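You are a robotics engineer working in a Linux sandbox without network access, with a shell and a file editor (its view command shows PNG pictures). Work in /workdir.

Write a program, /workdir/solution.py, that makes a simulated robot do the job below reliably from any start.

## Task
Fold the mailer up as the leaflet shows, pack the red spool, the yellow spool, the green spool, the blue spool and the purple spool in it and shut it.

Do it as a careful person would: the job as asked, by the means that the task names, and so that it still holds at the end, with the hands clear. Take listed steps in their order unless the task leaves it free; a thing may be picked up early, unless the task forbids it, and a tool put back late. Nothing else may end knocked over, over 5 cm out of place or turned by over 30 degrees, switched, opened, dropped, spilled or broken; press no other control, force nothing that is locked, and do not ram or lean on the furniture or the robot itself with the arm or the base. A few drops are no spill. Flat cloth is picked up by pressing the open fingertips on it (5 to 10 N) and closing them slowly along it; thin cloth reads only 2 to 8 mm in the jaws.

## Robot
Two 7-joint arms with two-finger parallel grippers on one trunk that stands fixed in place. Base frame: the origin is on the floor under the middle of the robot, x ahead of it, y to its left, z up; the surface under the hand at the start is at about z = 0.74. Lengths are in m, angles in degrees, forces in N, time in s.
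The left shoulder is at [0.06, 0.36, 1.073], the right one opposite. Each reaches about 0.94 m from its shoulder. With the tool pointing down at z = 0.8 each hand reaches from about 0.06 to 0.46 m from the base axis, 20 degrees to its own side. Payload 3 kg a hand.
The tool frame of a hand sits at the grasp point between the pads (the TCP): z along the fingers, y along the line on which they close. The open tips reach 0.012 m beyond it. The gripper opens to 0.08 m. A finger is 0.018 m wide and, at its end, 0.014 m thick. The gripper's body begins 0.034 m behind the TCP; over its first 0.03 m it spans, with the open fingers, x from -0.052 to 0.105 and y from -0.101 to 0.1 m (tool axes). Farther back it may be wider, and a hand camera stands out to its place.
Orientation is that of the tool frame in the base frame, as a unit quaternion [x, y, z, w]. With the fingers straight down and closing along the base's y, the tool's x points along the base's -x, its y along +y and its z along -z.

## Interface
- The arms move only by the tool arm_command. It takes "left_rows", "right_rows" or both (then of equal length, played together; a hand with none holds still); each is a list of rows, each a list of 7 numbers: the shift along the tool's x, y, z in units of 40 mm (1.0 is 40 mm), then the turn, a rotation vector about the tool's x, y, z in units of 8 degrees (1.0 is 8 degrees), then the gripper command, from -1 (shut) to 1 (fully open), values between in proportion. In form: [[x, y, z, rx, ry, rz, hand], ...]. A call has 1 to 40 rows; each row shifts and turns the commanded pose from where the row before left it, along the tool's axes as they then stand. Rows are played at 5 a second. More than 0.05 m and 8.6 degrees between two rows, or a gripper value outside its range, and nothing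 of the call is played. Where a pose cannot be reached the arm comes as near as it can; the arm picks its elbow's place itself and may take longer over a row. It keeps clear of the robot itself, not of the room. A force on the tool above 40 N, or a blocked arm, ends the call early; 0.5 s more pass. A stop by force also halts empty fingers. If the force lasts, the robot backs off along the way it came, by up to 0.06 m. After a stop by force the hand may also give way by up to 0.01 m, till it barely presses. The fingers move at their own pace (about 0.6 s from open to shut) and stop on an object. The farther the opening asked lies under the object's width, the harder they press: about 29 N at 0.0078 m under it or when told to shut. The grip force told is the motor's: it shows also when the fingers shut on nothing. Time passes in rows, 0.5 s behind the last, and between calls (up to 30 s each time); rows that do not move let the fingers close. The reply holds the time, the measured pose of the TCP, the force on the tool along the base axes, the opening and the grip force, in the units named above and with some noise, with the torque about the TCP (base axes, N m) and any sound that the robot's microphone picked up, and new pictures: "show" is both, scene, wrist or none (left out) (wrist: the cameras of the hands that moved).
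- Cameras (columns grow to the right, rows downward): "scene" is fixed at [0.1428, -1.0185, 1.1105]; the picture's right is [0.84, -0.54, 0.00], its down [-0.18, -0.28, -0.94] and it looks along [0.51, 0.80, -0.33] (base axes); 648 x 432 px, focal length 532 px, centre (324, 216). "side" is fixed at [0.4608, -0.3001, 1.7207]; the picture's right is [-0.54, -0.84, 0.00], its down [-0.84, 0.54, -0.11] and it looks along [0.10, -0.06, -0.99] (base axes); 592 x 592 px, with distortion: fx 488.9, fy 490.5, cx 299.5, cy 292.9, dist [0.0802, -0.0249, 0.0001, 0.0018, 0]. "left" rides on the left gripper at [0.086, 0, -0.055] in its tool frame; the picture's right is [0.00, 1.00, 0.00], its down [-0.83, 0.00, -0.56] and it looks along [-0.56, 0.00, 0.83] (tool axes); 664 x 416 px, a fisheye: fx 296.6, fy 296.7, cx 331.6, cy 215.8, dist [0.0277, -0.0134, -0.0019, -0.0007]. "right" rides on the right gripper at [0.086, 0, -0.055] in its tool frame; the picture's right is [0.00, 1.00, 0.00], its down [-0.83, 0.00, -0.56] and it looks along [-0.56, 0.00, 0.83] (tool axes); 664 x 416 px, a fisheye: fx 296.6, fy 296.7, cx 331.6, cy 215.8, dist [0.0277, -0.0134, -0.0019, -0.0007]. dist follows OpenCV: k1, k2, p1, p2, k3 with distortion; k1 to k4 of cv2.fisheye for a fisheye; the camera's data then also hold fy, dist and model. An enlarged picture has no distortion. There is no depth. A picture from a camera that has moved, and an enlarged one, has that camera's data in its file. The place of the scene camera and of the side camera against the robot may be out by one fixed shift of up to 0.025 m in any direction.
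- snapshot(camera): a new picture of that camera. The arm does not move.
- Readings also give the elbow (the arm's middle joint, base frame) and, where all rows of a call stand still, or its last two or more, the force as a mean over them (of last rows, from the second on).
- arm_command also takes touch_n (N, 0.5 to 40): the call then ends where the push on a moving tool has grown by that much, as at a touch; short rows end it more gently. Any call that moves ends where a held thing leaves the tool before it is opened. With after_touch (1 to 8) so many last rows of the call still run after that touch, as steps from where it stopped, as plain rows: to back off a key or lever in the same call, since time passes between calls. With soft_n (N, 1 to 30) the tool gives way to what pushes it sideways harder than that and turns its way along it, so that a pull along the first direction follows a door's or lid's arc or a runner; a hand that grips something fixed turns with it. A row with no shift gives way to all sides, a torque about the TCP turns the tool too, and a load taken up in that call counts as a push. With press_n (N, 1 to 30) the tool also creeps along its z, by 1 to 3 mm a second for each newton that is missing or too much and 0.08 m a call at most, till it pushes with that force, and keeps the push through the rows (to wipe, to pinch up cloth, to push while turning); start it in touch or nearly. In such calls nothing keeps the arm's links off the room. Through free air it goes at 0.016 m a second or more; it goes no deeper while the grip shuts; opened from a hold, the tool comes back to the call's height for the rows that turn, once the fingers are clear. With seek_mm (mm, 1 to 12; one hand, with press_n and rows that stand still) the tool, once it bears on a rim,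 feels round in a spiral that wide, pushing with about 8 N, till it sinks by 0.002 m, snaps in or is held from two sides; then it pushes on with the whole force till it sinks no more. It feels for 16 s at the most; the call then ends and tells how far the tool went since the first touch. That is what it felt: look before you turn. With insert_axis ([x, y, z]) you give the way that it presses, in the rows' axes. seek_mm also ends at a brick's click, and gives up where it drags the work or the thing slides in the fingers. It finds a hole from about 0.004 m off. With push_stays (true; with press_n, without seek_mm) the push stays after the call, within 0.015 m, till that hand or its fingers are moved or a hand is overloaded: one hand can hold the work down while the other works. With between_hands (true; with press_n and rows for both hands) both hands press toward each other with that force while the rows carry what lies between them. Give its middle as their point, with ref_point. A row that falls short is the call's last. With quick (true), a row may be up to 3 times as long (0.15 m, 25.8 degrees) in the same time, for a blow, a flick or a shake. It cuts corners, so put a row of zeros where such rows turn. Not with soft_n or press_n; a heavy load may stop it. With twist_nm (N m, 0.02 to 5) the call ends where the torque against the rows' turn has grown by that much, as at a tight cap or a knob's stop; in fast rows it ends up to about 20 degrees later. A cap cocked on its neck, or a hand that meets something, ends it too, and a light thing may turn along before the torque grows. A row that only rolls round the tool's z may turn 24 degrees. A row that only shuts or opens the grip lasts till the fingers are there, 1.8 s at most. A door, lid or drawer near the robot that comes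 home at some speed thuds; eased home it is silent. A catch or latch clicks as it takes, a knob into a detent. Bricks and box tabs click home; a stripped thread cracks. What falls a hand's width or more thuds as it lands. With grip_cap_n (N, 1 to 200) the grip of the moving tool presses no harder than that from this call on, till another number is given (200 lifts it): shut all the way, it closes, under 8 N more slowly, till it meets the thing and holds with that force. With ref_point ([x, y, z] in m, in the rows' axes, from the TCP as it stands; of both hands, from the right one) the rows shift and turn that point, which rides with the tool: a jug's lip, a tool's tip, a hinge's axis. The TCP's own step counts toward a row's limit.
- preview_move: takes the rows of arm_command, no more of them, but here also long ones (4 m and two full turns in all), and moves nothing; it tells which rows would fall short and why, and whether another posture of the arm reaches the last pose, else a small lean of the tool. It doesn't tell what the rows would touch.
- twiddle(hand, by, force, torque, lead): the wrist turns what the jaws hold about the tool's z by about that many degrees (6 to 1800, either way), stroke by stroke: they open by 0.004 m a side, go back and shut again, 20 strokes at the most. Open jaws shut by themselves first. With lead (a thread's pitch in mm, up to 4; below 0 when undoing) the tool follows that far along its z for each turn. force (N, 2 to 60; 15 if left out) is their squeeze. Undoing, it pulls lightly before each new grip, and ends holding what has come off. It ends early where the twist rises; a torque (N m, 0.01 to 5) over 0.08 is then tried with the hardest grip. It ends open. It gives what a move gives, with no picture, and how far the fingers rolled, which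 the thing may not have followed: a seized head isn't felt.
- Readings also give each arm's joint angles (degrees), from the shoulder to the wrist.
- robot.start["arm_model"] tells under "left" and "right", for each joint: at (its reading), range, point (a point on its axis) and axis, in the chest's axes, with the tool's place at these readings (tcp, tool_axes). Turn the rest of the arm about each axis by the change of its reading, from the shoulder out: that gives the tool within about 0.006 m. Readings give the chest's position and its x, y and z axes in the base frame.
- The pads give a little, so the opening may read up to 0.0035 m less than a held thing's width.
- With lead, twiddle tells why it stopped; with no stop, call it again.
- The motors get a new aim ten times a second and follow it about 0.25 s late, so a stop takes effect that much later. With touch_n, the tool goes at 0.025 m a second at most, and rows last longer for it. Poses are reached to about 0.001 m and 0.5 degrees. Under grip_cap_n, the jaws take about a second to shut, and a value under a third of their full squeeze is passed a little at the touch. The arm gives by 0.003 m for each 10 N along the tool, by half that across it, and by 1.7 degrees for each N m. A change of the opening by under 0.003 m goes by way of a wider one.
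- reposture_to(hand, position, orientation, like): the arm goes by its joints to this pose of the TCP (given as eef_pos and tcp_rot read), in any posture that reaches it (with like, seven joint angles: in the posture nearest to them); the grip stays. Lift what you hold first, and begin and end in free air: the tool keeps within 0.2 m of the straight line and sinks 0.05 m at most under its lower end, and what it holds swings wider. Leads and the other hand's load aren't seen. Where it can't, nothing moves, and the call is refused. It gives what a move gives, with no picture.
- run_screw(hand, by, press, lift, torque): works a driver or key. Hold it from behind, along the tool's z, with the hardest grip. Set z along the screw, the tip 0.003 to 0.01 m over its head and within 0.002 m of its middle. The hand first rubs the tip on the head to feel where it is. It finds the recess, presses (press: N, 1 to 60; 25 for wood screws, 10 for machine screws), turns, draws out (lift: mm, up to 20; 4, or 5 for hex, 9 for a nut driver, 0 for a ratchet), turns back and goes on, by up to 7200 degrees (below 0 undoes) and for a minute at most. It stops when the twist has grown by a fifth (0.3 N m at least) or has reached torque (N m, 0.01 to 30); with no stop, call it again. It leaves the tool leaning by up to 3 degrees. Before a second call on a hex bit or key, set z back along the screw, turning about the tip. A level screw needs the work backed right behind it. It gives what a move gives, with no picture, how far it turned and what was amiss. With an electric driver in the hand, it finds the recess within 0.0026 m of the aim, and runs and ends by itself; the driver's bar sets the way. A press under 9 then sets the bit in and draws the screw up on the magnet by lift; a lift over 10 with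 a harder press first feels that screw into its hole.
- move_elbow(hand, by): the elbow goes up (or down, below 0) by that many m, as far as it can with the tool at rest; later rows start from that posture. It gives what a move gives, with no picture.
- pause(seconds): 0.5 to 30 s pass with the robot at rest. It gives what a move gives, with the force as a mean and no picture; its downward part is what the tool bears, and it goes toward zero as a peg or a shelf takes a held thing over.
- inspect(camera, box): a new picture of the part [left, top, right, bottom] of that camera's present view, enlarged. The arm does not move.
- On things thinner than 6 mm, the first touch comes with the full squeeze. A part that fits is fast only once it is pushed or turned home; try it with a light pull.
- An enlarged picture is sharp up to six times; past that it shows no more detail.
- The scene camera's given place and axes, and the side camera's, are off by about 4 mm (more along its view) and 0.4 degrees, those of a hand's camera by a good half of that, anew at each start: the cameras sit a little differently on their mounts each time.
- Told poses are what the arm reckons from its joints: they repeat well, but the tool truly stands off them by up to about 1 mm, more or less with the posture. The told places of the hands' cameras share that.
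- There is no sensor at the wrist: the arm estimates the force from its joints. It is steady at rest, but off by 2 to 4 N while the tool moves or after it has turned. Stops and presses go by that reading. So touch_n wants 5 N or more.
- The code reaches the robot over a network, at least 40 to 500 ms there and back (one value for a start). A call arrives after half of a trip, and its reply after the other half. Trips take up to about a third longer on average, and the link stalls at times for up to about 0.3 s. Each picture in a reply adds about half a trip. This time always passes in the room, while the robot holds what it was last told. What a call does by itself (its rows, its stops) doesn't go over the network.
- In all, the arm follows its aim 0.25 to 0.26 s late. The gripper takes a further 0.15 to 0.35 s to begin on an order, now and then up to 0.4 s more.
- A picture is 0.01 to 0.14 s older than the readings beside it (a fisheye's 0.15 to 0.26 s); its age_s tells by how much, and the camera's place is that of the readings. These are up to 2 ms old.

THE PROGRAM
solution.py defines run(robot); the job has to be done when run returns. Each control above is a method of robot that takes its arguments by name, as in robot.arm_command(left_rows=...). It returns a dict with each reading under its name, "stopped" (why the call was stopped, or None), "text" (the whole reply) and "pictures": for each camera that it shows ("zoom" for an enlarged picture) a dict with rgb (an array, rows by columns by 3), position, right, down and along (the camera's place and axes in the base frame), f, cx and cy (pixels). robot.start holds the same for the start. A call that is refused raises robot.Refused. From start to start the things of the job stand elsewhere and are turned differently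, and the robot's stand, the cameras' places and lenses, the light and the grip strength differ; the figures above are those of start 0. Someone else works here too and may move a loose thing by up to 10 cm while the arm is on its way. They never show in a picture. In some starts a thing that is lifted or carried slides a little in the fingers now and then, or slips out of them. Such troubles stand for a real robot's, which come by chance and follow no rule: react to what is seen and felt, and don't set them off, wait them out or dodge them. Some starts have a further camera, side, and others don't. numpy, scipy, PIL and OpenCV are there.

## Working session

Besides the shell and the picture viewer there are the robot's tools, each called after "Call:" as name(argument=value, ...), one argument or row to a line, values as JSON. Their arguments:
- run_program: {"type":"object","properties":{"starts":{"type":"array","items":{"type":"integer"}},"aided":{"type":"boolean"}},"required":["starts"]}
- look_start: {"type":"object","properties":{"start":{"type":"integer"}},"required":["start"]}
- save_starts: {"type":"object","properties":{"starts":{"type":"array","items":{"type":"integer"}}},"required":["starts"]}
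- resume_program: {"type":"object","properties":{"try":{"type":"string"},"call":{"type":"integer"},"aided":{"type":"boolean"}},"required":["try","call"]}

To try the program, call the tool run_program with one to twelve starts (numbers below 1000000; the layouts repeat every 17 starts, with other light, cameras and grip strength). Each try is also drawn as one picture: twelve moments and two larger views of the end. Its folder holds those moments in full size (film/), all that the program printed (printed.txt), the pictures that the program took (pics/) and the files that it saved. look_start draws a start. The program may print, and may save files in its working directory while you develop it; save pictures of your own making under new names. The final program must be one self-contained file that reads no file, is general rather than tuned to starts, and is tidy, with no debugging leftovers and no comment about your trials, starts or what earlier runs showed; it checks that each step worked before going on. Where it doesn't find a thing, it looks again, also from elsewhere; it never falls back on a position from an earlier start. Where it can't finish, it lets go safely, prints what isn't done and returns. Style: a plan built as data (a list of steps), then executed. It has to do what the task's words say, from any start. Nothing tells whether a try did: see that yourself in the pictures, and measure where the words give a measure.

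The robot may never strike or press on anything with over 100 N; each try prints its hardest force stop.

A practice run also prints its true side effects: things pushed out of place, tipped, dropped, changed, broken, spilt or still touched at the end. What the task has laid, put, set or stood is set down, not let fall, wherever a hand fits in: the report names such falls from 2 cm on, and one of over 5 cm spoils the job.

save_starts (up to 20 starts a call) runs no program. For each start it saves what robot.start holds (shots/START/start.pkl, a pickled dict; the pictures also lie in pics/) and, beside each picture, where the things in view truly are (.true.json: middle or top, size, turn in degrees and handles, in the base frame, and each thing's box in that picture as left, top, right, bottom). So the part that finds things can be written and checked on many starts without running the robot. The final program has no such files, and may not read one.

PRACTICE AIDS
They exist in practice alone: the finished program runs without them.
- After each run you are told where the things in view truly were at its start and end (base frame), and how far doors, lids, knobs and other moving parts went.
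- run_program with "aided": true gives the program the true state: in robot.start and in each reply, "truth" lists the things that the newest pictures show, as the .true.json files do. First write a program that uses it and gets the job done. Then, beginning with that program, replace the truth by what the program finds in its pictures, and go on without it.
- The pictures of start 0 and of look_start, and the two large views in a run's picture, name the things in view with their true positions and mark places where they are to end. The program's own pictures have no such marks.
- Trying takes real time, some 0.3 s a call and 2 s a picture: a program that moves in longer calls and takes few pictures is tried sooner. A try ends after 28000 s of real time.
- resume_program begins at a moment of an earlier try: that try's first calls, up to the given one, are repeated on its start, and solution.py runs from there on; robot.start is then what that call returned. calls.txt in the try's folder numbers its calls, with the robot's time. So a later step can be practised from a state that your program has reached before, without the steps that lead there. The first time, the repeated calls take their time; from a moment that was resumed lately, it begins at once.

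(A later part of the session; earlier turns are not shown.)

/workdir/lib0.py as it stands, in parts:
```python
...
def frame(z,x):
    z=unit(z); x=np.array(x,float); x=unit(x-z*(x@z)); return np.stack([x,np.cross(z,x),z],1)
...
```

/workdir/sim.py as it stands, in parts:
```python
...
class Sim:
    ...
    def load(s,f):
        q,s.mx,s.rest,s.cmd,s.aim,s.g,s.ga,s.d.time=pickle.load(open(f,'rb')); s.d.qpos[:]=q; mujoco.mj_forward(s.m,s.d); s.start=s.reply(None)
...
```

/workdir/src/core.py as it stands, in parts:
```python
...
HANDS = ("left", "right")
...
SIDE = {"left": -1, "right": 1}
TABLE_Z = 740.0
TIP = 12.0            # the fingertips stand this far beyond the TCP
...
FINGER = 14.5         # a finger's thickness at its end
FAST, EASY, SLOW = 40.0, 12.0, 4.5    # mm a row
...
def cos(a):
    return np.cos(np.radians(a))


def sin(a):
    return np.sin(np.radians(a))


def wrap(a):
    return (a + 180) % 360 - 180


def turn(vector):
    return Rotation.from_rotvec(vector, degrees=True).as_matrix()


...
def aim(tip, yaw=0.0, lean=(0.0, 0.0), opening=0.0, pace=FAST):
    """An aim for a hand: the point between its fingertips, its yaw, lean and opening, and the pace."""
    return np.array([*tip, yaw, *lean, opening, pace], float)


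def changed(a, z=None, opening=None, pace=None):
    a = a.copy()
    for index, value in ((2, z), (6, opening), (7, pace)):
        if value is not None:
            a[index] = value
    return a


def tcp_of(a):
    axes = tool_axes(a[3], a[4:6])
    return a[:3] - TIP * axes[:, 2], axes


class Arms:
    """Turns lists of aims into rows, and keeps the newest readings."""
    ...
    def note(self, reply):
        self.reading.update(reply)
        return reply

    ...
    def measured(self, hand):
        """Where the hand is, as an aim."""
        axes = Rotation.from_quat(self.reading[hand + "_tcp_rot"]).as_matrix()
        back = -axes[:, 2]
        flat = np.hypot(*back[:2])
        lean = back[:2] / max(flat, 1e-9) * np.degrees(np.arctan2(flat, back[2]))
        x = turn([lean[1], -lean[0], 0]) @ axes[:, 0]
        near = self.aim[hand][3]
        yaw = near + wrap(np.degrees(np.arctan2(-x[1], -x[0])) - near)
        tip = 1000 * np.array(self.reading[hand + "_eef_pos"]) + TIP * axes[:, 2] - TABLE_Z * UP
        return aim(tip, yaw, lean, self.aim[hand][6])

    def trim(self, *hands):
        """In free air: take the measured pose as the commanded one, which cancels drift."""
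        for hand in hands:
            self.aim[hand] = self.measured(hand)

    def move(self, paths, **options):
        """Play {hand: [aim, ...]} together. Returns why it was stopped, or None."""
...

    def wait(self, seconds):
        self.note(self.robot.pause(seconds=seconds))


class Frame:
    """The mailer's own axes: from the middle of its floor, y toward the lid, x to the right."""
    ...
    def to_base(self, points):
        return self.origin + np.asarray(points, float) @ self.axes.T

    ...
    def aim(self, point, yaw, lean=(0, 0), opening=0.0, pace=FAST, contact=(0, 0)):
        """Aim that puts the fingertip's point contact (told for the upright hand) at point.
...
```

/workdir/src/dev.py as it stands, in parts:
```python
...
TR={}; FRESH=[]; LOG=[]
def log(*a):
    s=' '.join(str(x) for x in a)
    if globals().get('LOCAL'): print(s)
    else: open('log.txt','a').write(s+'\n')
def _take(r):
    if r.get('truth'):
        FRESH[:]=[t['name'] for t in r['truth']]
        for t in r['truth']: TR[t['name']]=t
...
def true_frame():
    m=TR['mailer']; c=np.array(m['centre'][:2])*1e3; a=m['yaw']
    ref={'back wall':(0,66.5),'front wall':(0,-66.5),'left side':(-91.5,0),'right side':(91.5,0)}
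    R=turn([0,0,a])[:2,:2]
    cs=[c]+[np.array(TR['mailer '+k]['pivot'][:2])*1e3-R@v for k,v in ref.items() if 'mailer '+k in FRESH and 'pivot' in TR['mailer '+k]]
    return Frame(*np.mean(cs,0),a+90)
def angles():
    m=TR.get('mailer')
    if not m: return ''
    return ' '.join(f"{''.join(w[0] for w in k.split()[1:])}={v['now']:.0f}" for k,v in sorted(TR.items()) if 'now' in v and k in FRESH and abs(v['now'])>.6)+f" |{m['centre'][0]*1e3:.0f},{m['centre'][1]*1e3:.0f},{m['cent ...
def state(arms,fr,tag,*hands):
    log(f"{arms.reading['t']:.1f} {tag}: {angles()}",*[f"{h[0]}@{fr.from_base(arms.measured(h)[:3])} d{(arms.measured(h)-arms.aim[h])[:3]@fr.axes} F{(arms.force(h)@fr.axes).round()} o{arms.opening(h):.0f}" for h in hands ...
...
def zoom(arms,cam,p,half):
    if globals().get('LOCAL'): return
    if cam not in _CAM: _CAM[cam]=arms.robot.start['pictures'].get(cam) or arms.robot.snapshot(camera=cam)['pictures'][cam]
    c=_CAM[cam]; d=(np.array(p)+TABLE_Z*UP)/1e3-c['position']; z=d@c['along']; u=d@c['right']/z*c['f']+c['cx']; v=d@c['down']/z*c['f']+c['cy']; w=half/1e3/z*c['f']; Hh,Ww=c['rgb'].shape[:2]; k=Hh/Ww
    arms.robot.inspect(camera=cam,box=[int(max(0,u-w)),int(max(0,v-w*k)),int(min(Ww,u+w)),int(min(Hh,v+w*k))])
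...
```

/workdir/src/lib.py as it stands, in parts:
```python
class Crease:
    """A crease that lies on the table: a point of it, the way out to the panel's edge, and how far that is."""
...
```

```bash
cd /workdir && ./lg
```

```text
165.9 down: fw=88 iw=54 lbe=91 lfe=90 ls=90 rfe=90 wt=96 |480,-204,2 y-90 t0 r@[0.1 -53.4 4.8] d[0.1 -0.9 -2.2] F[1 -1 -1] o31
167.3 (-68, 7, 22): bw=1 fw=89 iw=64 lbe=91 lfe=90 ls=90 rfe=90 wt=95 |480,-204,3 y-90 t1 r@[-0 -56.5 5.2] d[-0 0.5 -1.8] F[-2 3 -1] o24
168.8 (-66, 8, 6): bw=1 fw=89 iw=100 lbe=91 lfe=90 ls=89 rfe=90 wt=72 |478,-205,3 y-90 t1 r@[0.3 -63.6 6.1] d[0.3 -0.6 -1.9] F[1 0 -1] o14
170.4 (-70, 6, 26): fw=89 iw=101 lbe=91 lfe=90 ls=88 rfe=90 wt=72 |480,-204,2 y-90 t0 r@[-0.1 -57.3 4.7] d[-0.1 -0.3 -1.3] F[1 -2 -1] o26
172.1 (-66, 6, 0): fw=90 iw=109 lbe=91 lfe=90 ls=88 rfe=90 wt=71 |479,-205,2 y-90 t0 r@[0.3 -65.7 4.5] d[0.3 0.3 -1.5] F[1 2 -2] o9
174.3 up: fw=90 iw=105 lbe=91 lfe=90 ls=88 rfe=90 wt=74 |479,-205,2 y-90 t0 r@[-0.2 -61.6 60.4] d[0 0 0] F[-1 -1 -0] o30
177.2 over: fw=90 iw=104 lbe=91 lfe=90 ls=88 rfe=90 wt=75 |479,-205,2 y-90 t0 r@[-0.4 -61.8 53.8] d[-0.4 0.2 -0.2] F[-1 -0 -2] o0
 TEXT heard: click, click
178.4 seat47: fw=89 iw=98 lbe=91 lfe=90 ls=89 rfe=90 wt=81 |479,-205,1 y-90 t0 r@[-0.3 -61.7 49 ] d[-0.3 0.3 2 ] F[-1 -1 5] o0
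179.4 seat44: fw=90 iw=98 lbe=91 lfe=90 ls=89 rfe=90 wt=81 |479,-205,1 y-90 t0 r@[-0.3 -61.6 48.8] d[-0.3 0.4 4.8] F[0 -2 13] o0
180.4 seat41: fw=90 iw=93 lbe=91 lfe=90 ls=89 rfe=90 wt=86 |479,-205,1 y-90 t0 r@[-0.3 -61.5 48.2] d[-0.3 0.5 7.2] F[2 -3 20] o0
181.3 seat38: fw=90 iw=90 lbe=91 lfe=90 ls=89 rfe=90 wt=89 |479,-205,1 y-90 t0 r@[-0.3 -61 47.9] d[-0.3 1 9.9] F[3 -3 27] o0
182.6 seated: fw=89 iw=90 lbe=91 lfe=90 ls=89 rfe=90 wt=89 |479,-205,2 y-90 t0 r@[-0.5 -61.9 61.8] d[0 0 0] F[-0 1 -2] o0
[49.8, 31.1, -34.5, 125.8, -146.3, -32.5, 79.9] [25.5, 54.6, 19.4, 89.9, -12.4, 30.1, -43.7]
```

```bash
cd /workdir
./calls 027 4; python3 - <<'E'
import pickle,numpy as np
s=pickle.load(open('shots/9/start.pkl','rb'))
import json
for h in ('right','left'):
    m=s['arm_model'][h]
    print(json.dumps(m,default=lambda a:np.round(a,3).tolist()))
print([k for k in s])
E
```

```text
/workdir/runs/027_start9
71 180.4;72 181.3;73 182.6;74 182.8 s inspect;
{"at": [-25.85, -23.49, 0.81, 149.66, 0.46, 53.91, -25.35], "range": [[-164.0, 164.0], [-99.0, 99.0], [-164.0, 164.0], [6.0, 174.0], [-164.0, 164.0], [-33.0, 179.0], [-209.0, 119.0]], "point": [[0.06, -0.36, 0.0], [0.06, -0.36, 0.0], [-0.0533, -0.3051, 0.2898], [0.0153, -0.337, 0.3227], [0.3396, -0.49, 0.1626], [0.3396, -0.49, 0.1626], [0.419, -0.5276, 0.0555]], "axis": [[0.0, 0.0, 1.0], [0.436, 0.8999, 0.0], [-0.3587, 0.1738, 0.9171], [0.4243, 0.9055, -0.0057], [0.7295, -0.3455, -0.5903], [0.4286, 0.9035, 0.0009], [-0.001, 0.0015, -1.0]], "slides": [false, false, false, false, false, false, false], "tcp": [0.419, -0.5274, -0.0445], "tool_axes": [[-1.0, 0.0005, 0.001], [0.0005, 1.0, 0.0015], [-0.001, 0.0015, -1.0]]}
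{"at": [42.62, 14.49, 3.58, 112.39, -1.07, 53.12, 46.74], "range": [[-164.0, 164.0], [-99.0, 99.0], [-164.0, 164.0], [6.0, 174.0], [-164.0, 164.0], [-33.0, 179.0], [-209.0, 119.0]], "point": [[0.06, 0.36, 0.0], [0.06, 0.36, 0.0], [0.1182, 0.3064, 0.3059], [0.1734, 0.2487, 0.2853], [0.4189, -0.0101, 0.121], [0.4189, -0.0101, 0.121], [0.4792, -0.0743, 0.0141]], "axis": [[0.0, 0.0, -1.0], [0.6771, 0.7359, 0.0], [-0.1842, 0.1695, -0.9682], [0.7203, 0.6934, -0.0156], [-0.5481, 0.5829, 0.5998], [0.7281, 0.6854, -0.0007], [0.0002, 0.0008, 1.0]], "slides": [false, false, false, false, false, false, false], "tcp": [0.4792, -0.0744, -0.0859], "tool_axes": [[-1.0, -0.0002, 0.0002], [-0.0002, 1.0, -0.0008], [-0.0002, -0.0008, -1.0]]}
['stopped', 'text', 't', 'left_eef_pos', 'left_tcp_rot', 'left_wrist_force', 'left_moment', 'left_opening', 'left_finger_force', 'left_joint angles', 'left_elbow', 'right_eef_pos', 'right_tcp_rot', 'right_wrist_force', 'right_moment', 'right_opening', 'right_finger_force', 'right_joint angles', 'right_elbow', 'chest position', 'chest axes', 'pictures', 'arm_model']
```

View /workdir/runs/027_start9/film.png

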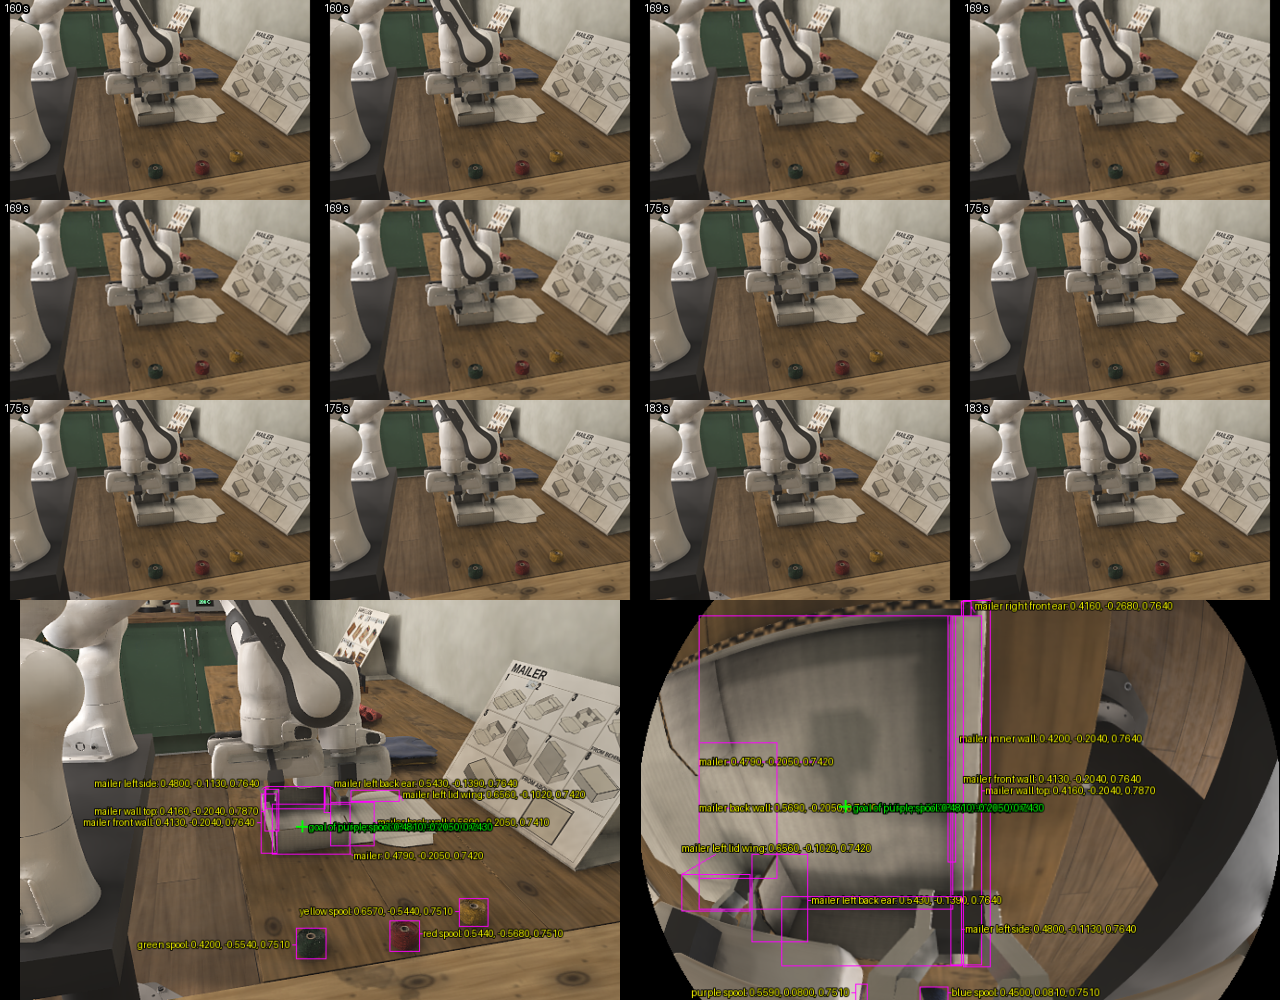

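```bash
cd /workdir && cat > kin.py <<'E'
import pickle,numpy as np
from scipy.optimize import least_squares
exec(open('/workdir/src/core.py').read())
np.set_printoptions(precision=0,suppress=True,linewidth=200)
_s=pickle.load(open('/workdir/shots/9/start.pkl','rb')); M=_s['arm_model']; CH=np.array([0,0,1073.1-740])
def fk(h,q,pts=False):
    m=M[h]; R=np.eye(3); t=np.zeros(3); P=[]
    for a,q0,p,ax in zip(q,m['at'],m['point'],m['axis']):
        p=np.array(p)*1e3; r=turn(np.array(ax)*(a-q0)); P.append(R@p+t+CH); t=t+R@(p-r@p); R=R@r
    out=R@(np.array(m['tcp'])*1e3)+t+CH,R@np.array(m['tool_axes']).T
    return (*out,P) if pts else out
HOME={'right':[10,25,0,130,0,25,10],'left':[50,45,0,100,0,33,50]}
def ik(h,p,R,q0=None,w=.02):
    lo,hi=np.array(M[h]['range']).T; q0=np.clip(HOME[h] if q0 is None else q0,lo+1,hi-1)
    def f(q):
        pp,RR=fk(h,q); return np.r_[pp-p,5*Rotation.from_matrix(R.T@RR).as_rotvec(degrees=True),w*(q-q0),2*((q-(lo+hi)/2)/(hi-lo)*2)**8]
    r=least_squares(f,q0,bounds=(lo,hi)); return r.x,np.linalg.norm(r.fun[:6]),min((r.x-lo).min(),(hi-r.x).min())
if __name__=='__main__':
    print(fk('right',[49.8,31.1,-34.5,125.8,-146.3,-32.5,79.9],True))
    fr=Frame(475,-200,0)
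    for h,pt,yaw,lean in (('right',(15,-185,0),90,(0,0)),('right',(0,-230,20),90,(0,0)),('right',(0,-60,5),90,(0,0)),('right',(145,0,0),90,(0,0)),('right',(120,-110,14),90,(15,-17)),('right',(120,110,14),90,(15,17)),('right',(60,60,14),90,(0,17)),('right',(45,290,0),90,(0,0)),('left',(-145,0,0),-90,(0,0)),('left',(-62,185,0),-90,(-12,0)),('left',(-30,-70,48),0,(0,-20)),('left',(-60,60,14),-90,(0,17))):
        q,e,m=ik(h,*tcp_of(fr.aim(pt,yaw,lean))); print(h,pt,yaw,lean,q,round(e,1),round(m))
E
python3 kin.py
```

```text
(array([ 418., -204.,   74.]), array([[ 0., -1., -0.],
       [-1., -0.,  0.],
       [-0.,  0., -1.]]), [array([  60., -360.,  333.]), array([  60., -360.,  333.]), array([ 165., -235.,  604.]), array([ 239., -221.,  569.]), array([ 505., -221.,  280.]), array([ 505., -221.,  280.]), array([ 418., -205.,  174.])])
right (15, -185, 0) 90 (0, 0) [  8.  20.   5. 161. -96.   2.  18.] 0.1 13
right (0, -230, 20) 90 (0, 0) [ 15.  13.   5. 167. -93.   1.  23.] 0.0 7
right (0, -60, 5) 90 (0, 0) [  5.  22.  11. 153. -35.   7. -39.] 0.0 21
right (145, 0, 0) 90 (0, 0) [-17.  25.  12. 148. -34.   9. -63.] 0.0 26
right (120, -110, 14) 90 (15, -17) [-39.  30.  29. 174.  -9. -33. -97.] 3.5 0
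right (120, 110, 14) 90 (15, 17) [-26.  39.  26. 116.  -3.  46. -90.] 0.0 58
right (60, 60, 14) 90 (0, 17) [ -8.  32.  18. 125. -11.  42. -72.] 0.0 49
right (45, 290, 0) 90 (0, 0) [ -1.  56.  13.  82. -16.  44. -72.] 0.0 43
left (-145, 0, 0) -90 (0, 0) [ 27.  40.  17. 116. -24.  28. -29.] 0.0 58
left (-62, 185, 0) -90 (-12, 0) [ 25.  67.  20.  66. -12.  42. -50.] 0.0 32
left (-30, -70, 48) 0 (0, -20) [ 81.  38. -22. 115. -13.  20.  76.] 0.0 43
left (-60, 60, 14) -90 (0, 17) [ 29.  59.  20.  76.  -7.  61. -44.] 0.0 40
```

```bash
cd /workdir && cat > tmp/k1.py <<'E'
import sys; sys.path.insert(0,'.')
from kin import *
fr=Frame(480,-205,0)
def pose(O,a,u,n,w,tau,r,cam=1):
    p=u*cos(w)+n*sin(w); z=-(a*cos(tau)+p*sin(tau)); x=cam*(p*cos(tau)-a*sin(tau)); R=fr.axes@np.c_[x,np.cross(z,x),z]
    return fr.to_base(O+r*p)-12*R[:,2],R
b=58; l=np.array([0,cos(b),sin(b)]); n=np.array([0,-sin(b),cos(b)]); X=np.array([1.,0,0]); H=np.array([0,66.5,1.4])
for name,h,O,a,u,tau,cam in (('rw','right',H+120*l+87*X,l,X,50,1),('lw','left',H+120*l-87*X,l,-X,50,1),('fl r','right',H+168*l+50*X,X,l,50,1),('fl r','right',H+168*l+50*X,X,l,60,-1),('fl l','left',H+168*l-50*X,-X,l,50,1),('fl l','left',H+168*l-50*X,-X,l,60,-1)):
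    q=None; print(name,tau,cam)
    for w in (0,20,40,60,80,100,115):
        q,e,m=ik(h,*pose(O,a,u,n,w,tau,25,cam),q)
        if w in(0,60,115): P=fk(h,q,True)[2]; print('  ',w,q,round(e,1),round(m),'wrist',P[4],'elbow',P[3])
E
python3 tmp/k1.py
```

```text
rw 50 1
   0 [-40.  45.  34. 102.  24.  74. -96.] 0.0 54 wrist [ 614. -479.  275.] elbow [ 298. -500.  507.]
   60 [-29.  18.  33. 137.  43.  18. -61.] 0.0 37 wrist [ 473. -335.  317.] elbow [ 224. -399.  613.]
   115 [ 73.  30. -57. 137.   5.  18.  35.] 0.0 37 wrist [ 454. -237.  302.] elbow [ 185. -194.  585.]
lw 50 1
   0 [-17.  71.  60.  92.   2.  43. -59.] 0.0 28 wrist [602. 104. 233.] elbow [380. 384. 395.]
   60 [ 27.  36.  15. 110.   7.  10.   7.] 0.0 43 wrist [471.  16. 277.] elbow [273. 228. 542.]
   115 [ 64.  50. -22.  79.  -8.  59.  72.] 0.0 47 wrist [ 482. -131.  325.] elbow [214. 112. 479.]
fl r 50 1
   0 [-4. 37.  1. 92. 38. 86. 84.] 0.0 35 wrist [ 666. -389.  359.] elbow [ 316. -375.  535.]
   60 [ -3.  14.   8. 131.  83.  37.  12.] 0.0 43 wrist [ 503. -330.  354.] elbow [ 215. -358.  620.]
   115 [ -9.  21.   6. 142. 134.  71. -75.] 0.0 30 wrist [ 440. -378.  254.] elbow [ 251. -380.  597.]
fl r 60 -1
   0 [-21.  40.  27.  90.  15.  82. -83.] 0.0 59 wrist [ 672. -373.  368.] elbow [ 316. -420.  527.]
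   60 [ -59.   31.   69.  138.   39.    3. -136.] 0.0 36 wrist [ 466. -309.  333.] elbow [ 223. -479.  590.]
   115 [ -81.   99.   64.  146.  -26.  -33. -173.] 31.6 0 wrist [ 386. -324.  166.] elbow [ 183. -650.  247.]
fl l 50 1
   0 [ 32.  58.  -3.  59.  55.  76. 111.] 0.1 8 wrist [657.  10. 333.] elbow [326. 198. 431.]
   60 [49. 38. -4. 96. 92. 13. 40.] 0.0 46 wrist [475. -66. 326.] elbow [235. 168. 531.]
   115 [110.  99. -81.  98. 164.  26.  24.] 73.4 0 wrist [ 386. -108.  206.] elbow [ 29.  41. 271.]
fl l 60 -1
   0 [ 19.  69.  30.  42.  14.  80. -52.] 0.0 30 wrist [676.   1. 340.] elbow [350. 217. 378.]
   60 [ 30.  38.  14. 105.   2.  -2. -62.] 0.0 31 wrist [476. -10. 279.] elbow [275. 214. 531.]
   115 [102.  99. -73. 106.  22. -33. -11.] 24.5 0 wrist [451.   7. 152.] elbow [ 75.  42. 260.]
```

```bash
cd /workdir && python3 - <<'E'
s=open('src/core.py').read()
s=s.replace('''def changed(a,''','''def aim_along(tip, axes, near_yaw, opening, pace=FAST):
    """The aim with these tool axes; of its equal yaws, the one nearest to near_yaw."""
    back = -axes[:, 2]
    flat = np.hypot(*back[:2])
    lean = back[:2] / max(flat, 1e-9) * np.degrees(np.arctan2(flat, back[2]))
    x = turn([lean[1], -lean[0], 0]) @ axes[:, 0]
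    yaw = near_yaw + wrap(np.degrees(np.arctan2(-x[1], -x[0])) - near_yaw)
    return aim(tip, yaw, lean, opening, pace)


def changed(a,''')
a=s.index('        back = -axes[:, 2]\n        flat'); b=s.index('    def trim')
s=s[:a]+'''        tip = 1000 * np.array(self.reading[hand + "_eef_pos"]) + TIP * axes[:, 2] - TABLE_Z * UP
        return aim_along(tip, axes, self.aim[hand][3], self.aim[hand][6])

'''+s[b:]
s=s.replace('''    def wait(self''','''    def unwind(self, hand):
        """In free air: turn a wrist that has flipped over back to its usual side."""
        if abs(self.reading[hand + "_joint angles"][4]) > 90:
            self.note(self.robot.reposture_to(hand=hand, position=self.reading[hand + "_eef_pos"],
                                              orientation=self.reading[hand + "_tcp_rot"], like=POSTURE[hand]))
            self.trim(hand)

    def wait(self''')
s=s.replace('''UP = np''','''POSTURE = {"left": [40, 40, 0, 105, 0, 35, 0], "right": [0, 20, 0, 130, 0, 30, -45]}
UP = np''',1)
open('src/core.py','w').write(s)
E
cat >> src/lib.py <<'E'


class Fold:
    """A crease in the air: a point of it, its direction, the way out along the flat panel, and the way it folds."""

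    def __init__(self, frame, point, along, out, inward, slant, yaw):
        self.frame, self.point, self.along, self.out, self.inward = frame, point, along, out, inward
        self.slant, self.yaw = slant, yaw

    def aim(self, angle, radius, opening, ahead=0.0, pace=EASY):
        panel = self.out * cos(angle) + self.inward * sin(angle)
        normal = self.inward * cos(angle) - self.out * sin(angle)
        z = -self.along * cos(self.slant) - panel * sin(self.slant)
        x = panel * cos(self.slant) - self.along * sin(self.slant)
        tip = self.frame.to_base(self.point + radius * panel + ahead * normal)
        return aim_along(tip, self.frame.axes @ np.c_[x, np.cross(z, x), z], self.yaw, opening, pace)


ACROSS = np.array([1.0, 0, 0])
def lid_axes(back, lid):
    out = np.array([0, cos(back + lid), sin(back + lid)])
    return np.array([0, 66.5 + 45.5 * cos(back), 1.4 + 45.5 * sin(back)]), out, np.cross(ACROSS, out)

def wing_fold(fr, hand, back, lid):
    s = SIDE[hand]; hinge, out, inward = lid_axes(back, lid)
    return Fold(fr, hinge + 80 * out + 87 * s * ACROSS, out, s * ACROSS, inward, 60, 30 * s)

def flap_fold(fr, back, lid):
    hinge, out, inward = lid_axes(back, lid)
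    return Fold(fr, hinge + 123 * out + 48 * ACROSS, ACROSS, out, inward, 55, -20)

def hold_floor(A, fr, hand, x=50, y=-30):
    s = SIDE[hand]; at = lambda z, pace: fr.aim((s * x, y, z), 0, pace=pace)
    A.move({hand: [changed(A.aim[hand], z=max(70, A.aim[hand][2])), at(70, FAST), at(12, 25)]}); A.trim(hand)
    A.move({hand: [at(-5, SLOW)]})

def J(A,h): return np.array(A.reading[h+'_joint angles']).round()
def lid_now(): return TR['mailer back wall']['now'],TR.get('mailer lid',{}).get('now',0)

def crease(A, fr, hand, make, end=112):
    f = make(*lid_now())
    A.move({hand: [f.aim(0, 70, 50, pace=FAST), f.aim(0, 26, 50)] + [f.aim(0, 26, 0)] * 4}); state(A, fr, ' pinched', hand)
    A.move({hand: [f.aim(a, 26, 0) for a in np.linspace(0, end, 17)[1:]]}); state(A, fr, ' turned', hand); log(J(A,hand))
    zoom(A,'scene',A.measured(hand)[:3],150)
    A.wait(2)
    A.move({hand: [f.aim(a, 26, 0) for a in np.linspace(end, 68, 8)[1:]] + [f.aim(68, 26, 25)] * 3 + [f.aim(68, 55, 25)]}); state(A, fr, ' let go', hand)
    f = make(*lid_now())
    A.move({hand: [f.aim(a, 55, 32, 9) for a in np.linspace(68, 0, 10)[1:]]}); state(A, fr, ' beside', hand)
    A.move({hand: [f.aim(0, 25, 32, 9), f.aim(0, -14, 32, 9, 6)]}); state(A, fr, ' pushed', hand)
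    A.move({hand: [f.aim(0, -14, 3, 1.5)] * 5}); state(A, fr, ' flat', hand)
    zoom(A,'scene',A.measured(hand)[:3],150)
    A.wait(2)
    A.move({hand: [f.aim(0, -14, 32, 9)] * 3 + [f.aim(0, 55, 32, 9)]}); state(A, fr, ' rest', hand)
E
cat > e15.py <<'E'
def main(robot):
    A=Arms(robot); _take(robot.start); fr=true_frame(); h='right'
    A.move({'left':[changed(A.aim['left'],z=70)],h:[changed(A.aim[h],z=150)]}); A.trim(*HANDS)
    A.move({'left':[fr.aim((-200,0,100),-30)]})
    p,R=tcp_of(fr.aim((150,50,200),60))
    A.note(robot.reposture_to(hand=h,position=list((p+TABLE_Z*UP)/1e3),orientation=list(Rotation.from_matrix(R).as_quat()),like=POSTURE[h])); A.trim(h); log(A.reading['t'],J(A,h))
    A.move({h:[fr.aim((30,285,60),0)]})
    hold_floor(A,fr,'left'); fr=true_frame(); state(A,fr,'hold','left')
    L=204.5; c=Crease((30,66.5),(0,1),L)
    at=lambda r,z,pace=SLOW:c.aim(fr,0,r,z,pace)
    A.move({h:[at(L+6,6,30)]}); A.trim(h)
    R=lambda a:L-4-.06*a
    A.move({h:[at(L+4,-.3),at(R(0),-.3),at(R(0),-.3)]+[at(R(a)*cos(a),R(a)*sin(a)-.3,5+a/4) for a in np.arange(3,64,3)]}); state(A,fr,'lift',h)
    if TR['mailer back wall']['now']<20: return
    A.move({h:[at((L+6)*cos(a),L*sin(a)-8,20) for a in (55,45,35,25)]}); state(A,fr,'rel',h)
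    push=lambda a:c.aim(fr,0,(L-14)*cos(a),(L-14)*sin(a),20,lean=min(20,a-25))
    A.move({h:[push(a) for a in range(25,101,5)]}); state(A,fr,'up',h)
    A.wait(3)
    A.move({h:[push(a) for a in range(95,40,-10)]}); state(A,fr,'rest',h)
    f=wing_fold(fr,h,*lid_now())
    A.move({h:[fr.aim((190,210,150),30,(10,20))]})
    crease(A,fr,h,lambda b,l:wing_fold(fr,h,b,l))
E
./mk e15.py
```

```text
(no output)
```

Call:
resume_program(
  try="027_start9",
  call=73,
  aided=true,
)

```text
start 9: the program ran to its end; ended at 184 s after 1 calls; force stops 0; side effects: none; picture: runs/028_start9/film.png
truly, at the start (base frame, m): mailer middle [0.538, -0.371, 0.741], turned -69.0 degrees; red spool middle [0.544, -0.568, 0.751], turned -3.0 degrees; mailer inside top [0.539, -0.371, 0.743], turned -69.0 degrees; yellow spool middle [0.657, -0.544, 0.751], turned -110.0 degrees; green spool middle [0.42, -0.554, 0.751], turned 93.0 degrees; blue spool middle [0.515, -0.116, 0.751], turned 23.0 degrees; purple spool middle [0.619, -0.074, 0.751], turned -94.0 degrees; mailer right front ear middle [0.492, -0.51, 0.741], turned to -0.0 degrees (shut 90.0, open 0.0); mailer inner wall middle [0.406, -0.421, 0.741], turned to 0.0 degrees (shut 90.0, open 0.0); mailer wall top middle [0.43, -0.412, 0.741], turned to -0.0 degrees (shut 90.0, open 0.0); mailer left back ear middle [0.581, -0.233, 0.741], turned to 0.0 degrees (shut 90.0, open 0.0); mailer left side middle [0.497, -0.264, 0.741], turned to 0.0 degrees (shut 90.0, open 0.0); mailer front wall middle [0.454, -0.403, 0.741], turned to -0.0 degrees (shut 90.0, open 0.0); mailer right side middle [0.578, -0.478, 0.741], turned to 0.0 degrees (shut 90.0, open 0.0); mailer left lid wing middle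 [0.666, -0.212, 0.741], turned to 0.0 degrees (shut 90.0, open 0.0); mailer left front ear middle [0.412, -0.297, 0.741], turned to -0.0 degrees (shut 90.0, open 0.0)
truly, at the end (base frame, m): mailer middle [0.479, -0.205, 0.741], turned -90.0 degrees; red spool middle [0.544, -0.568, 0.751], turned -3.0 degrees; mailer inside top [0.481, -0.205, 0.743], turned -90.0 degrees; yellow spool middle [0.657, -0.544, 0.751], turned -110.0 degrees; green spool middle [0.42, -0.554, 0.751], turned 93.0 degrees; blue spool middle [0.45, 0.081, 0.751], turned 23.0 degrees; purple spool middle [0.559, 0.08, 0.751], turned -94.0 degrees; mailer left back ear middle [0.543, -0.139, 0.764], turned to 91.0 degrees (shut 90.0, open 0.0); mailer wall top middle [0.416, -0.204, 0.787], turned to 89.4 degrees (shut 90.0, open 0.0); mailer inner wall middle [0.42, -0.204, 0.764], turned to 89.7 degrees (shut 90.0, open 0.0); mailer front wall middle [0.413, -0.204, 0.764], turned to 89.3 degrees (shut 90.0, open 0.0); mailer back wall middle [0.569, -0.205, 0.741], turned to 0.0 degrees (shut 90.0, open 0.0); mailer left front ear middle [0.416, -0.141, 0.764], turned to 89.6 degrees (shut 90.0, open 0.0); mailer right front ear middle [0.416, -0.268, 0.764], turned to 89.6 degrees (shut 90.0, open 0.0); mailer left lid wing middle [0.656, -0.102, 0.742], turned to 0.3 degrees (shut 90.0, open 0.0); mailer left side middle [0.48, -0.113, 0.764], turned to 89.2 degrees (shut 90.0, open 0.0)
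truly, parts that move: mailer right front ear turns from 90 (shut) to 0 (open) degrees: -0 at the start, -0 to 94.4 on the way, 89.6 at the end; mailer inner wall turns from 90 (shut) to 0 (open) degrees: 0 at the start, 0 to 109 on the way, 89.7 at the end; mailer wall top turns from 90 (shut) to 0 (open) degrees: -0 at the start, -0 to 96.2 on the way, 89.4 at the end; mailer left back ear turns from 90 (shut) to 0 (open) degrees: 0 at the start, 0 to 91.3 on the way, 91 at the end; mailer left side turns from 90 (shut) to 0 (open) degrees: 0 at the start, 0 to 89.9 on the way, 89.2 at the end; mailer front wall turns from 90 (shut) to 0 (open) degrees: -0 at the start, -0 to 90.8 on the way, 89.3 at the end; mailer right side turns from 90 (shut) to 0 (open) degrees: 0 at the start, 0 to 0 on the way, 0 at the end; mailer left lid wing turns from 90 (shut) to 0 (open) degrees: 0 at the start, 0 to 0.3 on the way, 0.3 at the end
```

```bash
cd /workdir && ./lg
```

```text
 TEXT right hand out of reach, approached as far as the arm can: row 2 (row 2: joint 5, 6 at its end (1 is at the shoulder); short by 0.03 m and 0.0 degrees)
TROUBLE reach [('run', 318), ('main', 326), ('move', 113), ('note', 295)]
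```

```bash
cd /workdir && python3 - <<'E'
s=open('e15.py').read()
s=s.replace("h:[changed(A.aim[h],z=150)]}); A.trim(*HANDS)","h:[aim((380,-230,70),90,(-8,0)),aim((350,-330,130),90,(-12,0))]}); A.trim(*HANDS); log(A.reading['t'],J(A,h))")
open('e15.py','w').write(s)
E
./mk e15.py
```

```text
(no output)
```

Call:
resume_program(
  try="027_start9",
  call=73,
  aided=true,
)

```text
start 9: the program ran to its end; ended at 207 s after 8 calls; force stops 0; side effects: sample box is still touched; picture: runs/029_start9/film.png
truly, at the start (base frame, m): mailer middle [0.538, -0.371, 0.741], turned -69.0 degrees; red spool middle [0.544, -0.568, 0.751], turned -3.0 degrees; mailer inside top [0.539, -0.371, 0.743], turned -69.0 degrees; yellow spool middle [0.657, -0.544, 0.751], turned -110.0 degrees; green spool middle [0.42, -0.554, 0.751], turned 93.0 degrees; blue spool middle [0.515, -0.116, 0.751], turned 23.0 degrees; purple spool middle [0.619, -0.074, 0.751], turned -94.0 degrees; mailer right front ear middle [0.492, -0.51, 0.741], turned to -0.0 degrees (shut 90.0, open 0.0); mailer inner wall middle [0.406, -0.421, 0.741], turned to 0.0 degrees (shut 90.0, open 0.0); mailer wall top middle [0.43, -0.412, 0.741], turned to -0.0 degrees (shut 90.0, open 0.0); mailer left back ear middle [0.581, -0.233, 0.741], turned to 0.0 degrees (shut 90.0, open 0.0); mailer left side middle [0.497, -0.264, 0.741], turned to 0.0 degrees (shut 90.0, open 0.0); mailer front wall middle [0.454, -0.403, 0.741], turned to -0.0 degrees (shut 90.0, open 0.0); mailer right side middle [0.578, -0.478, 0.741], turned to 0.0 degrees (shut 90.0, open 0.0); mailer left lid wing middle [0.666, -0.212, 0.741], turned to 0.0 degrees (shut 90.0, open 0.0); mailer left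 front ear middle [0.412, -0.297, 0.741], turned to -0.0 degrees (shut 90.0, open 0.0)
truly, at the end (base frame, m): mailer middle [0.479, -0.206, 0.741], turned -91.0 degrees; red spool middle [0.544, -0.568, 0.751], turned -3.0 degrees; mailer inside top [0.48, -0.206, 0.743], turned -91.0 degrees; yellow spool middle [0.657, -0.544, 0.751], turned -110.0 degrees; green spool middle [0.42, -0.554, 0.751], turned 93.0 degrees; blue spool middle [0.45, 0.081, 0.751], turned 23.0 degrees; purple spool middle [0.559, 0.08, 0.751], turned -94.0 degrees; mailer left side middle [0.48, -0.114, 0.764], turned to 89.1 degrees (shut 90.0, open 0.0); mailer inner wall middle [0.419, -0.206, 0.764], turned to 89.7 degrees (shut 90.0, open 0.0); mailer front wall middle [0.412, -0.205, 0.764], turned to 89.3 degrees (shut 90.0, open 0.0); mailer wall top middle [0.415, -0.206, 0.787], turned to 89.4 degrees (shut 90.0, open 0.0); mailer left back ear middle [0.542, -0.141, 0.764], turned to 91.0 degrees (shut 90.0, open 0.0); mailer back wall middle [0.568, -0.207, 0.742], turned to 2.1 degrees (shut 90.0, open 0.0); mailer right side middle [0.478, -0.298, 0.764], turned to 89.1 degrees (shut 90.0, open 0.0); mailer right back ear middle [0.542, -0.273, 0.764], turned to 88.0 degrees (shut 90.0, open 0.0); mailer lid middle [0.651, -0.208, 0.755], turned to 9.2 degrees (shut 90.0, open 0.0)
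truly, parts that move: mailer right front ear turns from 90 (shut) to 0 (open) degrees: -0 at the start, -0 to 89.6 on the way, 89.6 at the end; mailer inner wall turns from 90 (shut) to 0 (open) degrees: 0 at the start, 0 to 89.7 on the way, 89.7 at the end; mailer wall top turns from 90 (shut) to 0 (open) degrees: -0 at the start, -0 to 89.4 on the way, 89.4 at the end; mailer left back ear turns from 90 (shut) to 0 (open) degrees: 0 at the start, 0 to 91 on the way, 91 at the end; mailer left side turns from 90 (shut) to 0 (open) degrees: 0 at the start, 0 to 89.2 on the way, 89.1 at the end; mailer front wall turns from 90 (shut) to 0 (open) degrees: -0 at the start, -0 to 89.3 on the way, 89.3 at the end; mailer right side turns from 90 (shut) to 0 (open) degrees: 0 at the start, 0 to 89.2 on the way, 89.1 at the end; mailer left lid wing turns from 90 (shut) to 0 (open) degrees: 0 at the start, 0 to 0.3 on the way, 0.3 at the end
```

```bash
cd /workdir && ./lg
```

```text
184.8 [120 7 -120 154 -161 -19 74]
192.2 [1 -3 -0 142 0 41 -59]
198.6 hold: fw=89 iw=90 lbe=91 ls=89 rfe=90 wt=89 |480,-205,1 y-90 t0 l@[-50.6 -29.2 3.3] d[0.2 1 8.3] F[-5 -3 18] o0
207.3 lift: bw=2 fw=89 iw=90 lbe=91 ls=89 rbe=88 rfe=90 rs=89 wt=89 |479,-206,1 y-91 t0 r@[29.6 164.5 174.8] d[-0.4 -0.3 -0.2] F[-2 -2 4] o0
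```

View /workdir/runs/029_start9/film.png

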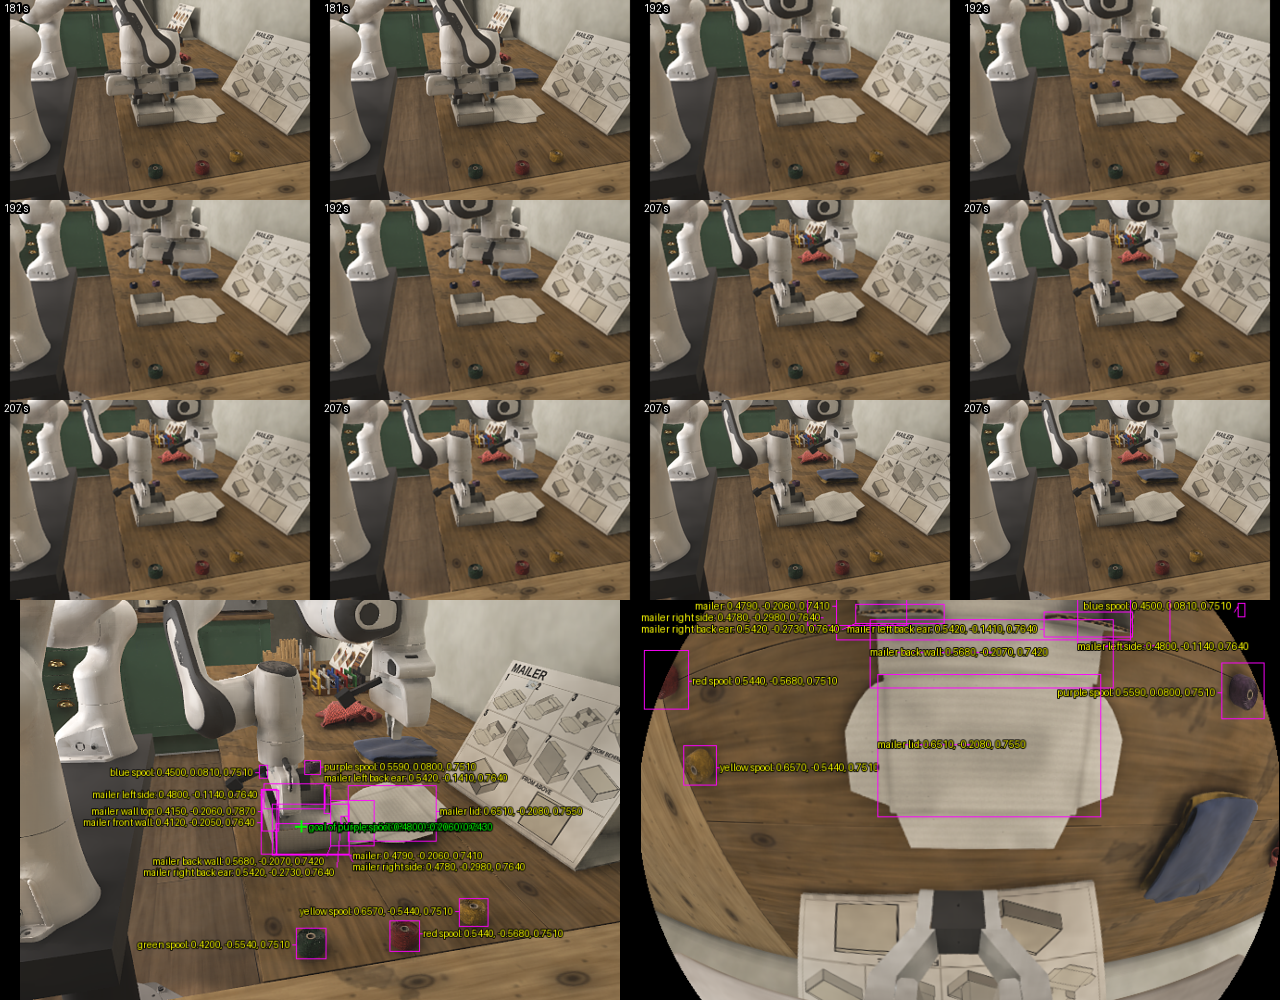

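```bash
cd /workdir && ./calls 029 3 && cat > e16.py <<'E'
def main(robot):
    A=Arms(robot); _take(robot.start); fr=true_frame(); h='right'
    L=204.5; c=Crease((50,66.5),(0,1),L)
    push=lambda a,r=L-16,pace=20:c.aim(fr,0,r*cos(a),r*sin(a),pace,lean=40)
    A.move({h:[c.aim(fr,0,L+8,60,FAST,lean=30),push(4.5,L+5),push(5,pace=8)]}); state(A,fr,'under',h); log(J(A,h))
    A.move({h:[push(a) for a in range(10,51,5)]}); state(A,fr,'half',h)
    A.move({h:[push(a) for a in range(55,106,5)]}); state(A,fr,'up',h)
    if TR['mailer back wall']['now']<70: return
    A.wait(3)
    A.move({h:[push(a) for a in range(95,44,-10)]}); state(A,fr,'rest',h)
    A.move({h:[fr.aim((190,210,150),30,(15,25))]})
    crease(A,fr,h,lambda b,l:wing_fold(fr,h,b,l))
E
python3 - <<'E'
s=open('/workdir/src/dev.py').read()
s=s.replace("and abs(v['now'])>.6)","and abs(v['now'])>.6 and not (k in QUIET and abs(v['now']-90)<2.5))")
s=s.replace("TR={};","QUIET=['mailer '+k for k in ('front wall','inner wall','wall top','left side','right side','left front ear','right front ear')]; TR={};")
open('/workdir/src/dev.py','w').write(s)
E
./mk e16.py
```

```text
/workdir/runs/029_start9
79 198.6;80 199.9;81 207.3;
```

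Call:
resume_program(
  try="029_start9",
  call=81,
  aided=true,
)

```text
start 9: the program ran to its end; ended at 210 s after 1 calls; force stops 0; side effects: sample box is still touched; picture: runs/030_start9/film.png
truly, at the start (base frame, m): mailer middle [0.538, -0.371, 0.741], turned -69.0 degrees; red spool middle [0.544, -0.568, 0.751], turned -3.0 degrees; mailer inside top [0.539, -0.371, 0.743], turned -69.0 degrees; yellow spool middle [0.657, -0.544, 0.751], turned -110.0 degrees; green spool middle [0.42, -0.554, 0.751], turned 93.0 degrees; blue spool middle [0.515, -0.116, 0.751], turned 23.0 degrees; purple spool middle [0.619, -0.074, 0.751], turned -94.0 degrees; mailer right front ear middle [0.492, -0.51, 0.741], turned to -0.0 degrees (shut 90.0, open 0.0); mailer inner wall middle [0.406, -0.421, 0.741], turned to 0.0 degrees (shut 90.0, open 0.0); mailer wall top middle [0.43, -0.412, 0.741], turned to -0.0 degrees (shut 90.0, open 0.0); mailer left back ear middle [0.581, -0.233, 0.741], turned to 0.0 degrees (shut 90.0, open 0.0); mailer left side middle [0.497, -0.264, 0.741], turned to 0.0 degrees (shut 90.0, open 0.0); mailer front wall middle [0.454, -0.403, 0.741], turned to -0.0 degrees (shut 90.0, open 0.0); mailer right side middle [0.578, -0.478, 0.741], turned to 0.0 degrees (shut 90.0, open 0.0); mailer left lid wing middle [0.666, -0.212, 0.741], turned to 0.0 degrees (shut 90.0, open 0.0); mailer left front ear middle [0.412, -0.297, 0.741], turned to -0.0 degrees (shut 90.0, open 0.0)
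truly, at the end (base frame, m): mailer middle [0.479, -0.206, 0.741], turned -91.0 degrees; red spool middle [0.544, -0.568, 0.751], turned -3.0 degrees; mailer inside top [0.481, -0.206, 0.743], turned -91.0 degrees; yellow spool middle [0.657, -0.544, 0.751], turned -110.0 degrees; green spool middle [0.42, -0.554, 0.751], turned 93.0 degrees; blue spool middle [0.45, 0.081, 0.751], turned 23.0 degrees; purple spool middle [0.559, 0.08, 0.751], turned -94.0 degrees; mailer left side middle [0.48, -0.115, 0.764], turned to 89.1 degrees (shut 90.0, open 0.0); mailer inner wall middle [0.419, -0.206, 0.764], turned to 89.7 degrees (shut 90.0, open 0.0); mailer front wall middle [0.412, -0.206, 0.764], turned to 89.3 degrees (shut 90.0, open 0.0); mailer wall top middle [0.415, -0.206, 0.787], turned to 89.4 degrees (shut 90.0, open 0.0); mailer lid flap middle [0.729, -0.209, 0.771], turned to 1.1 degrees (shut 90.0, open 0.0); mailer left back ear middle [0.542, -0.141, 0.764], turned to 91.0 degrees (shut 90.0, open 0.0); mailer back wall middle [0.568, -0.207, 0.742], turned to 2.1 degrees (shut 90.0, open 0.0); mailer right lid wing middle [0.652, -0.312, 0.756], turned to 0.0 degrees (shut 90.0, open 0.0); mailer lid middle [0.651, -0.208, 0.755], turned to 9.2 degrees (shut 90.0, open 0.0)
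truly, parts that move: mailer right front ear turns from 90 (shut) to 0 (open) degrees: -0 at the start, -0 to 89.6 on the way, 89.6 at the end; mailer inner wall turns from 90 (shut) to 0 (open) degrees: 0 at the start, 0 to 89.7 on the way, 89.7 at the end; mailer wall top turns from 90 (shut) to 0 (open) degrees: -0 at the start, -0 to 89.4 on the way, 89.4 at the end; mailer left back ear turns from 90 (shut) to 0 (open) degrees: 0 at the start, 0 to 91 on the way, 91 at the end; mailer left side turns from 90 (shut) to 0 (open) degrees: 0 at the start, 0 to 89.2 on the way, 89.1 at the end; mailer front wall turns from 90 (shut) to 0 (open) degrees: -0 at the start, -0 to 89.3 on the way, 89.3 at the end; mailer right side turns from 90 (shut) to 0 (open) degrees: 0 at the start, 0 to 89.2 on the way, 89.1 at the end; mailer left lid wing turns from 90 (shut) to 0 (open) degrees: 0 at the start, 0 to 0.3 on the way, 0.3 at the end
```

```bash
cd /workdir && ./lg
```

```text
 TEXT right hand out of reach, approached as far as the arm can: row 5 (row 5: the arm is stretched; short by 0.019 m and 3.0 degrees)
TROUBLE reach [('run', 318), ('main', 328), ('move', 113), ('note', 295)]
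```

```bash
cd /workdir && cat > e16.py <<'E'
def main(robot):
    A=Arms(robot); _take(robot.start); fr=true_frame(); h='right'
    d=np.array([cos(15),sin(15)])
    push=lambda a,x=56,pace=20,r=180:fr.aim((x,66.5+r*cos(a)+FINGER,r*sin(a)),-75,40*d,pace=pace,contact=-9*d)
    A.move({h:[push(20,85,FAST),push(5,85),push(5.3,pace=8)]}); state(A,fr,'under',h); log(J(A,h))
    A.move({h:[push(a) for a in range(10,51,5)]}); state(A,fr,'half',h)
    A.move({h:[push(a) for a in range(55,106,5)]}); state(A,fr,'up',h); log(J(A,h))
    if TR['mailer back wall']['now']<70: return
    A.wait(3)
    A.move({h:[push(a) for a in range(95,44,-10)]}); state(A,fr,'rest',h)
    A.move({h:[push(45,170,FAST)]})
    crease(A,fr,h,lambda b,l:wing_fold(fr,h,b,l))
E
./mk e16.py
```

```text
(no output)
```

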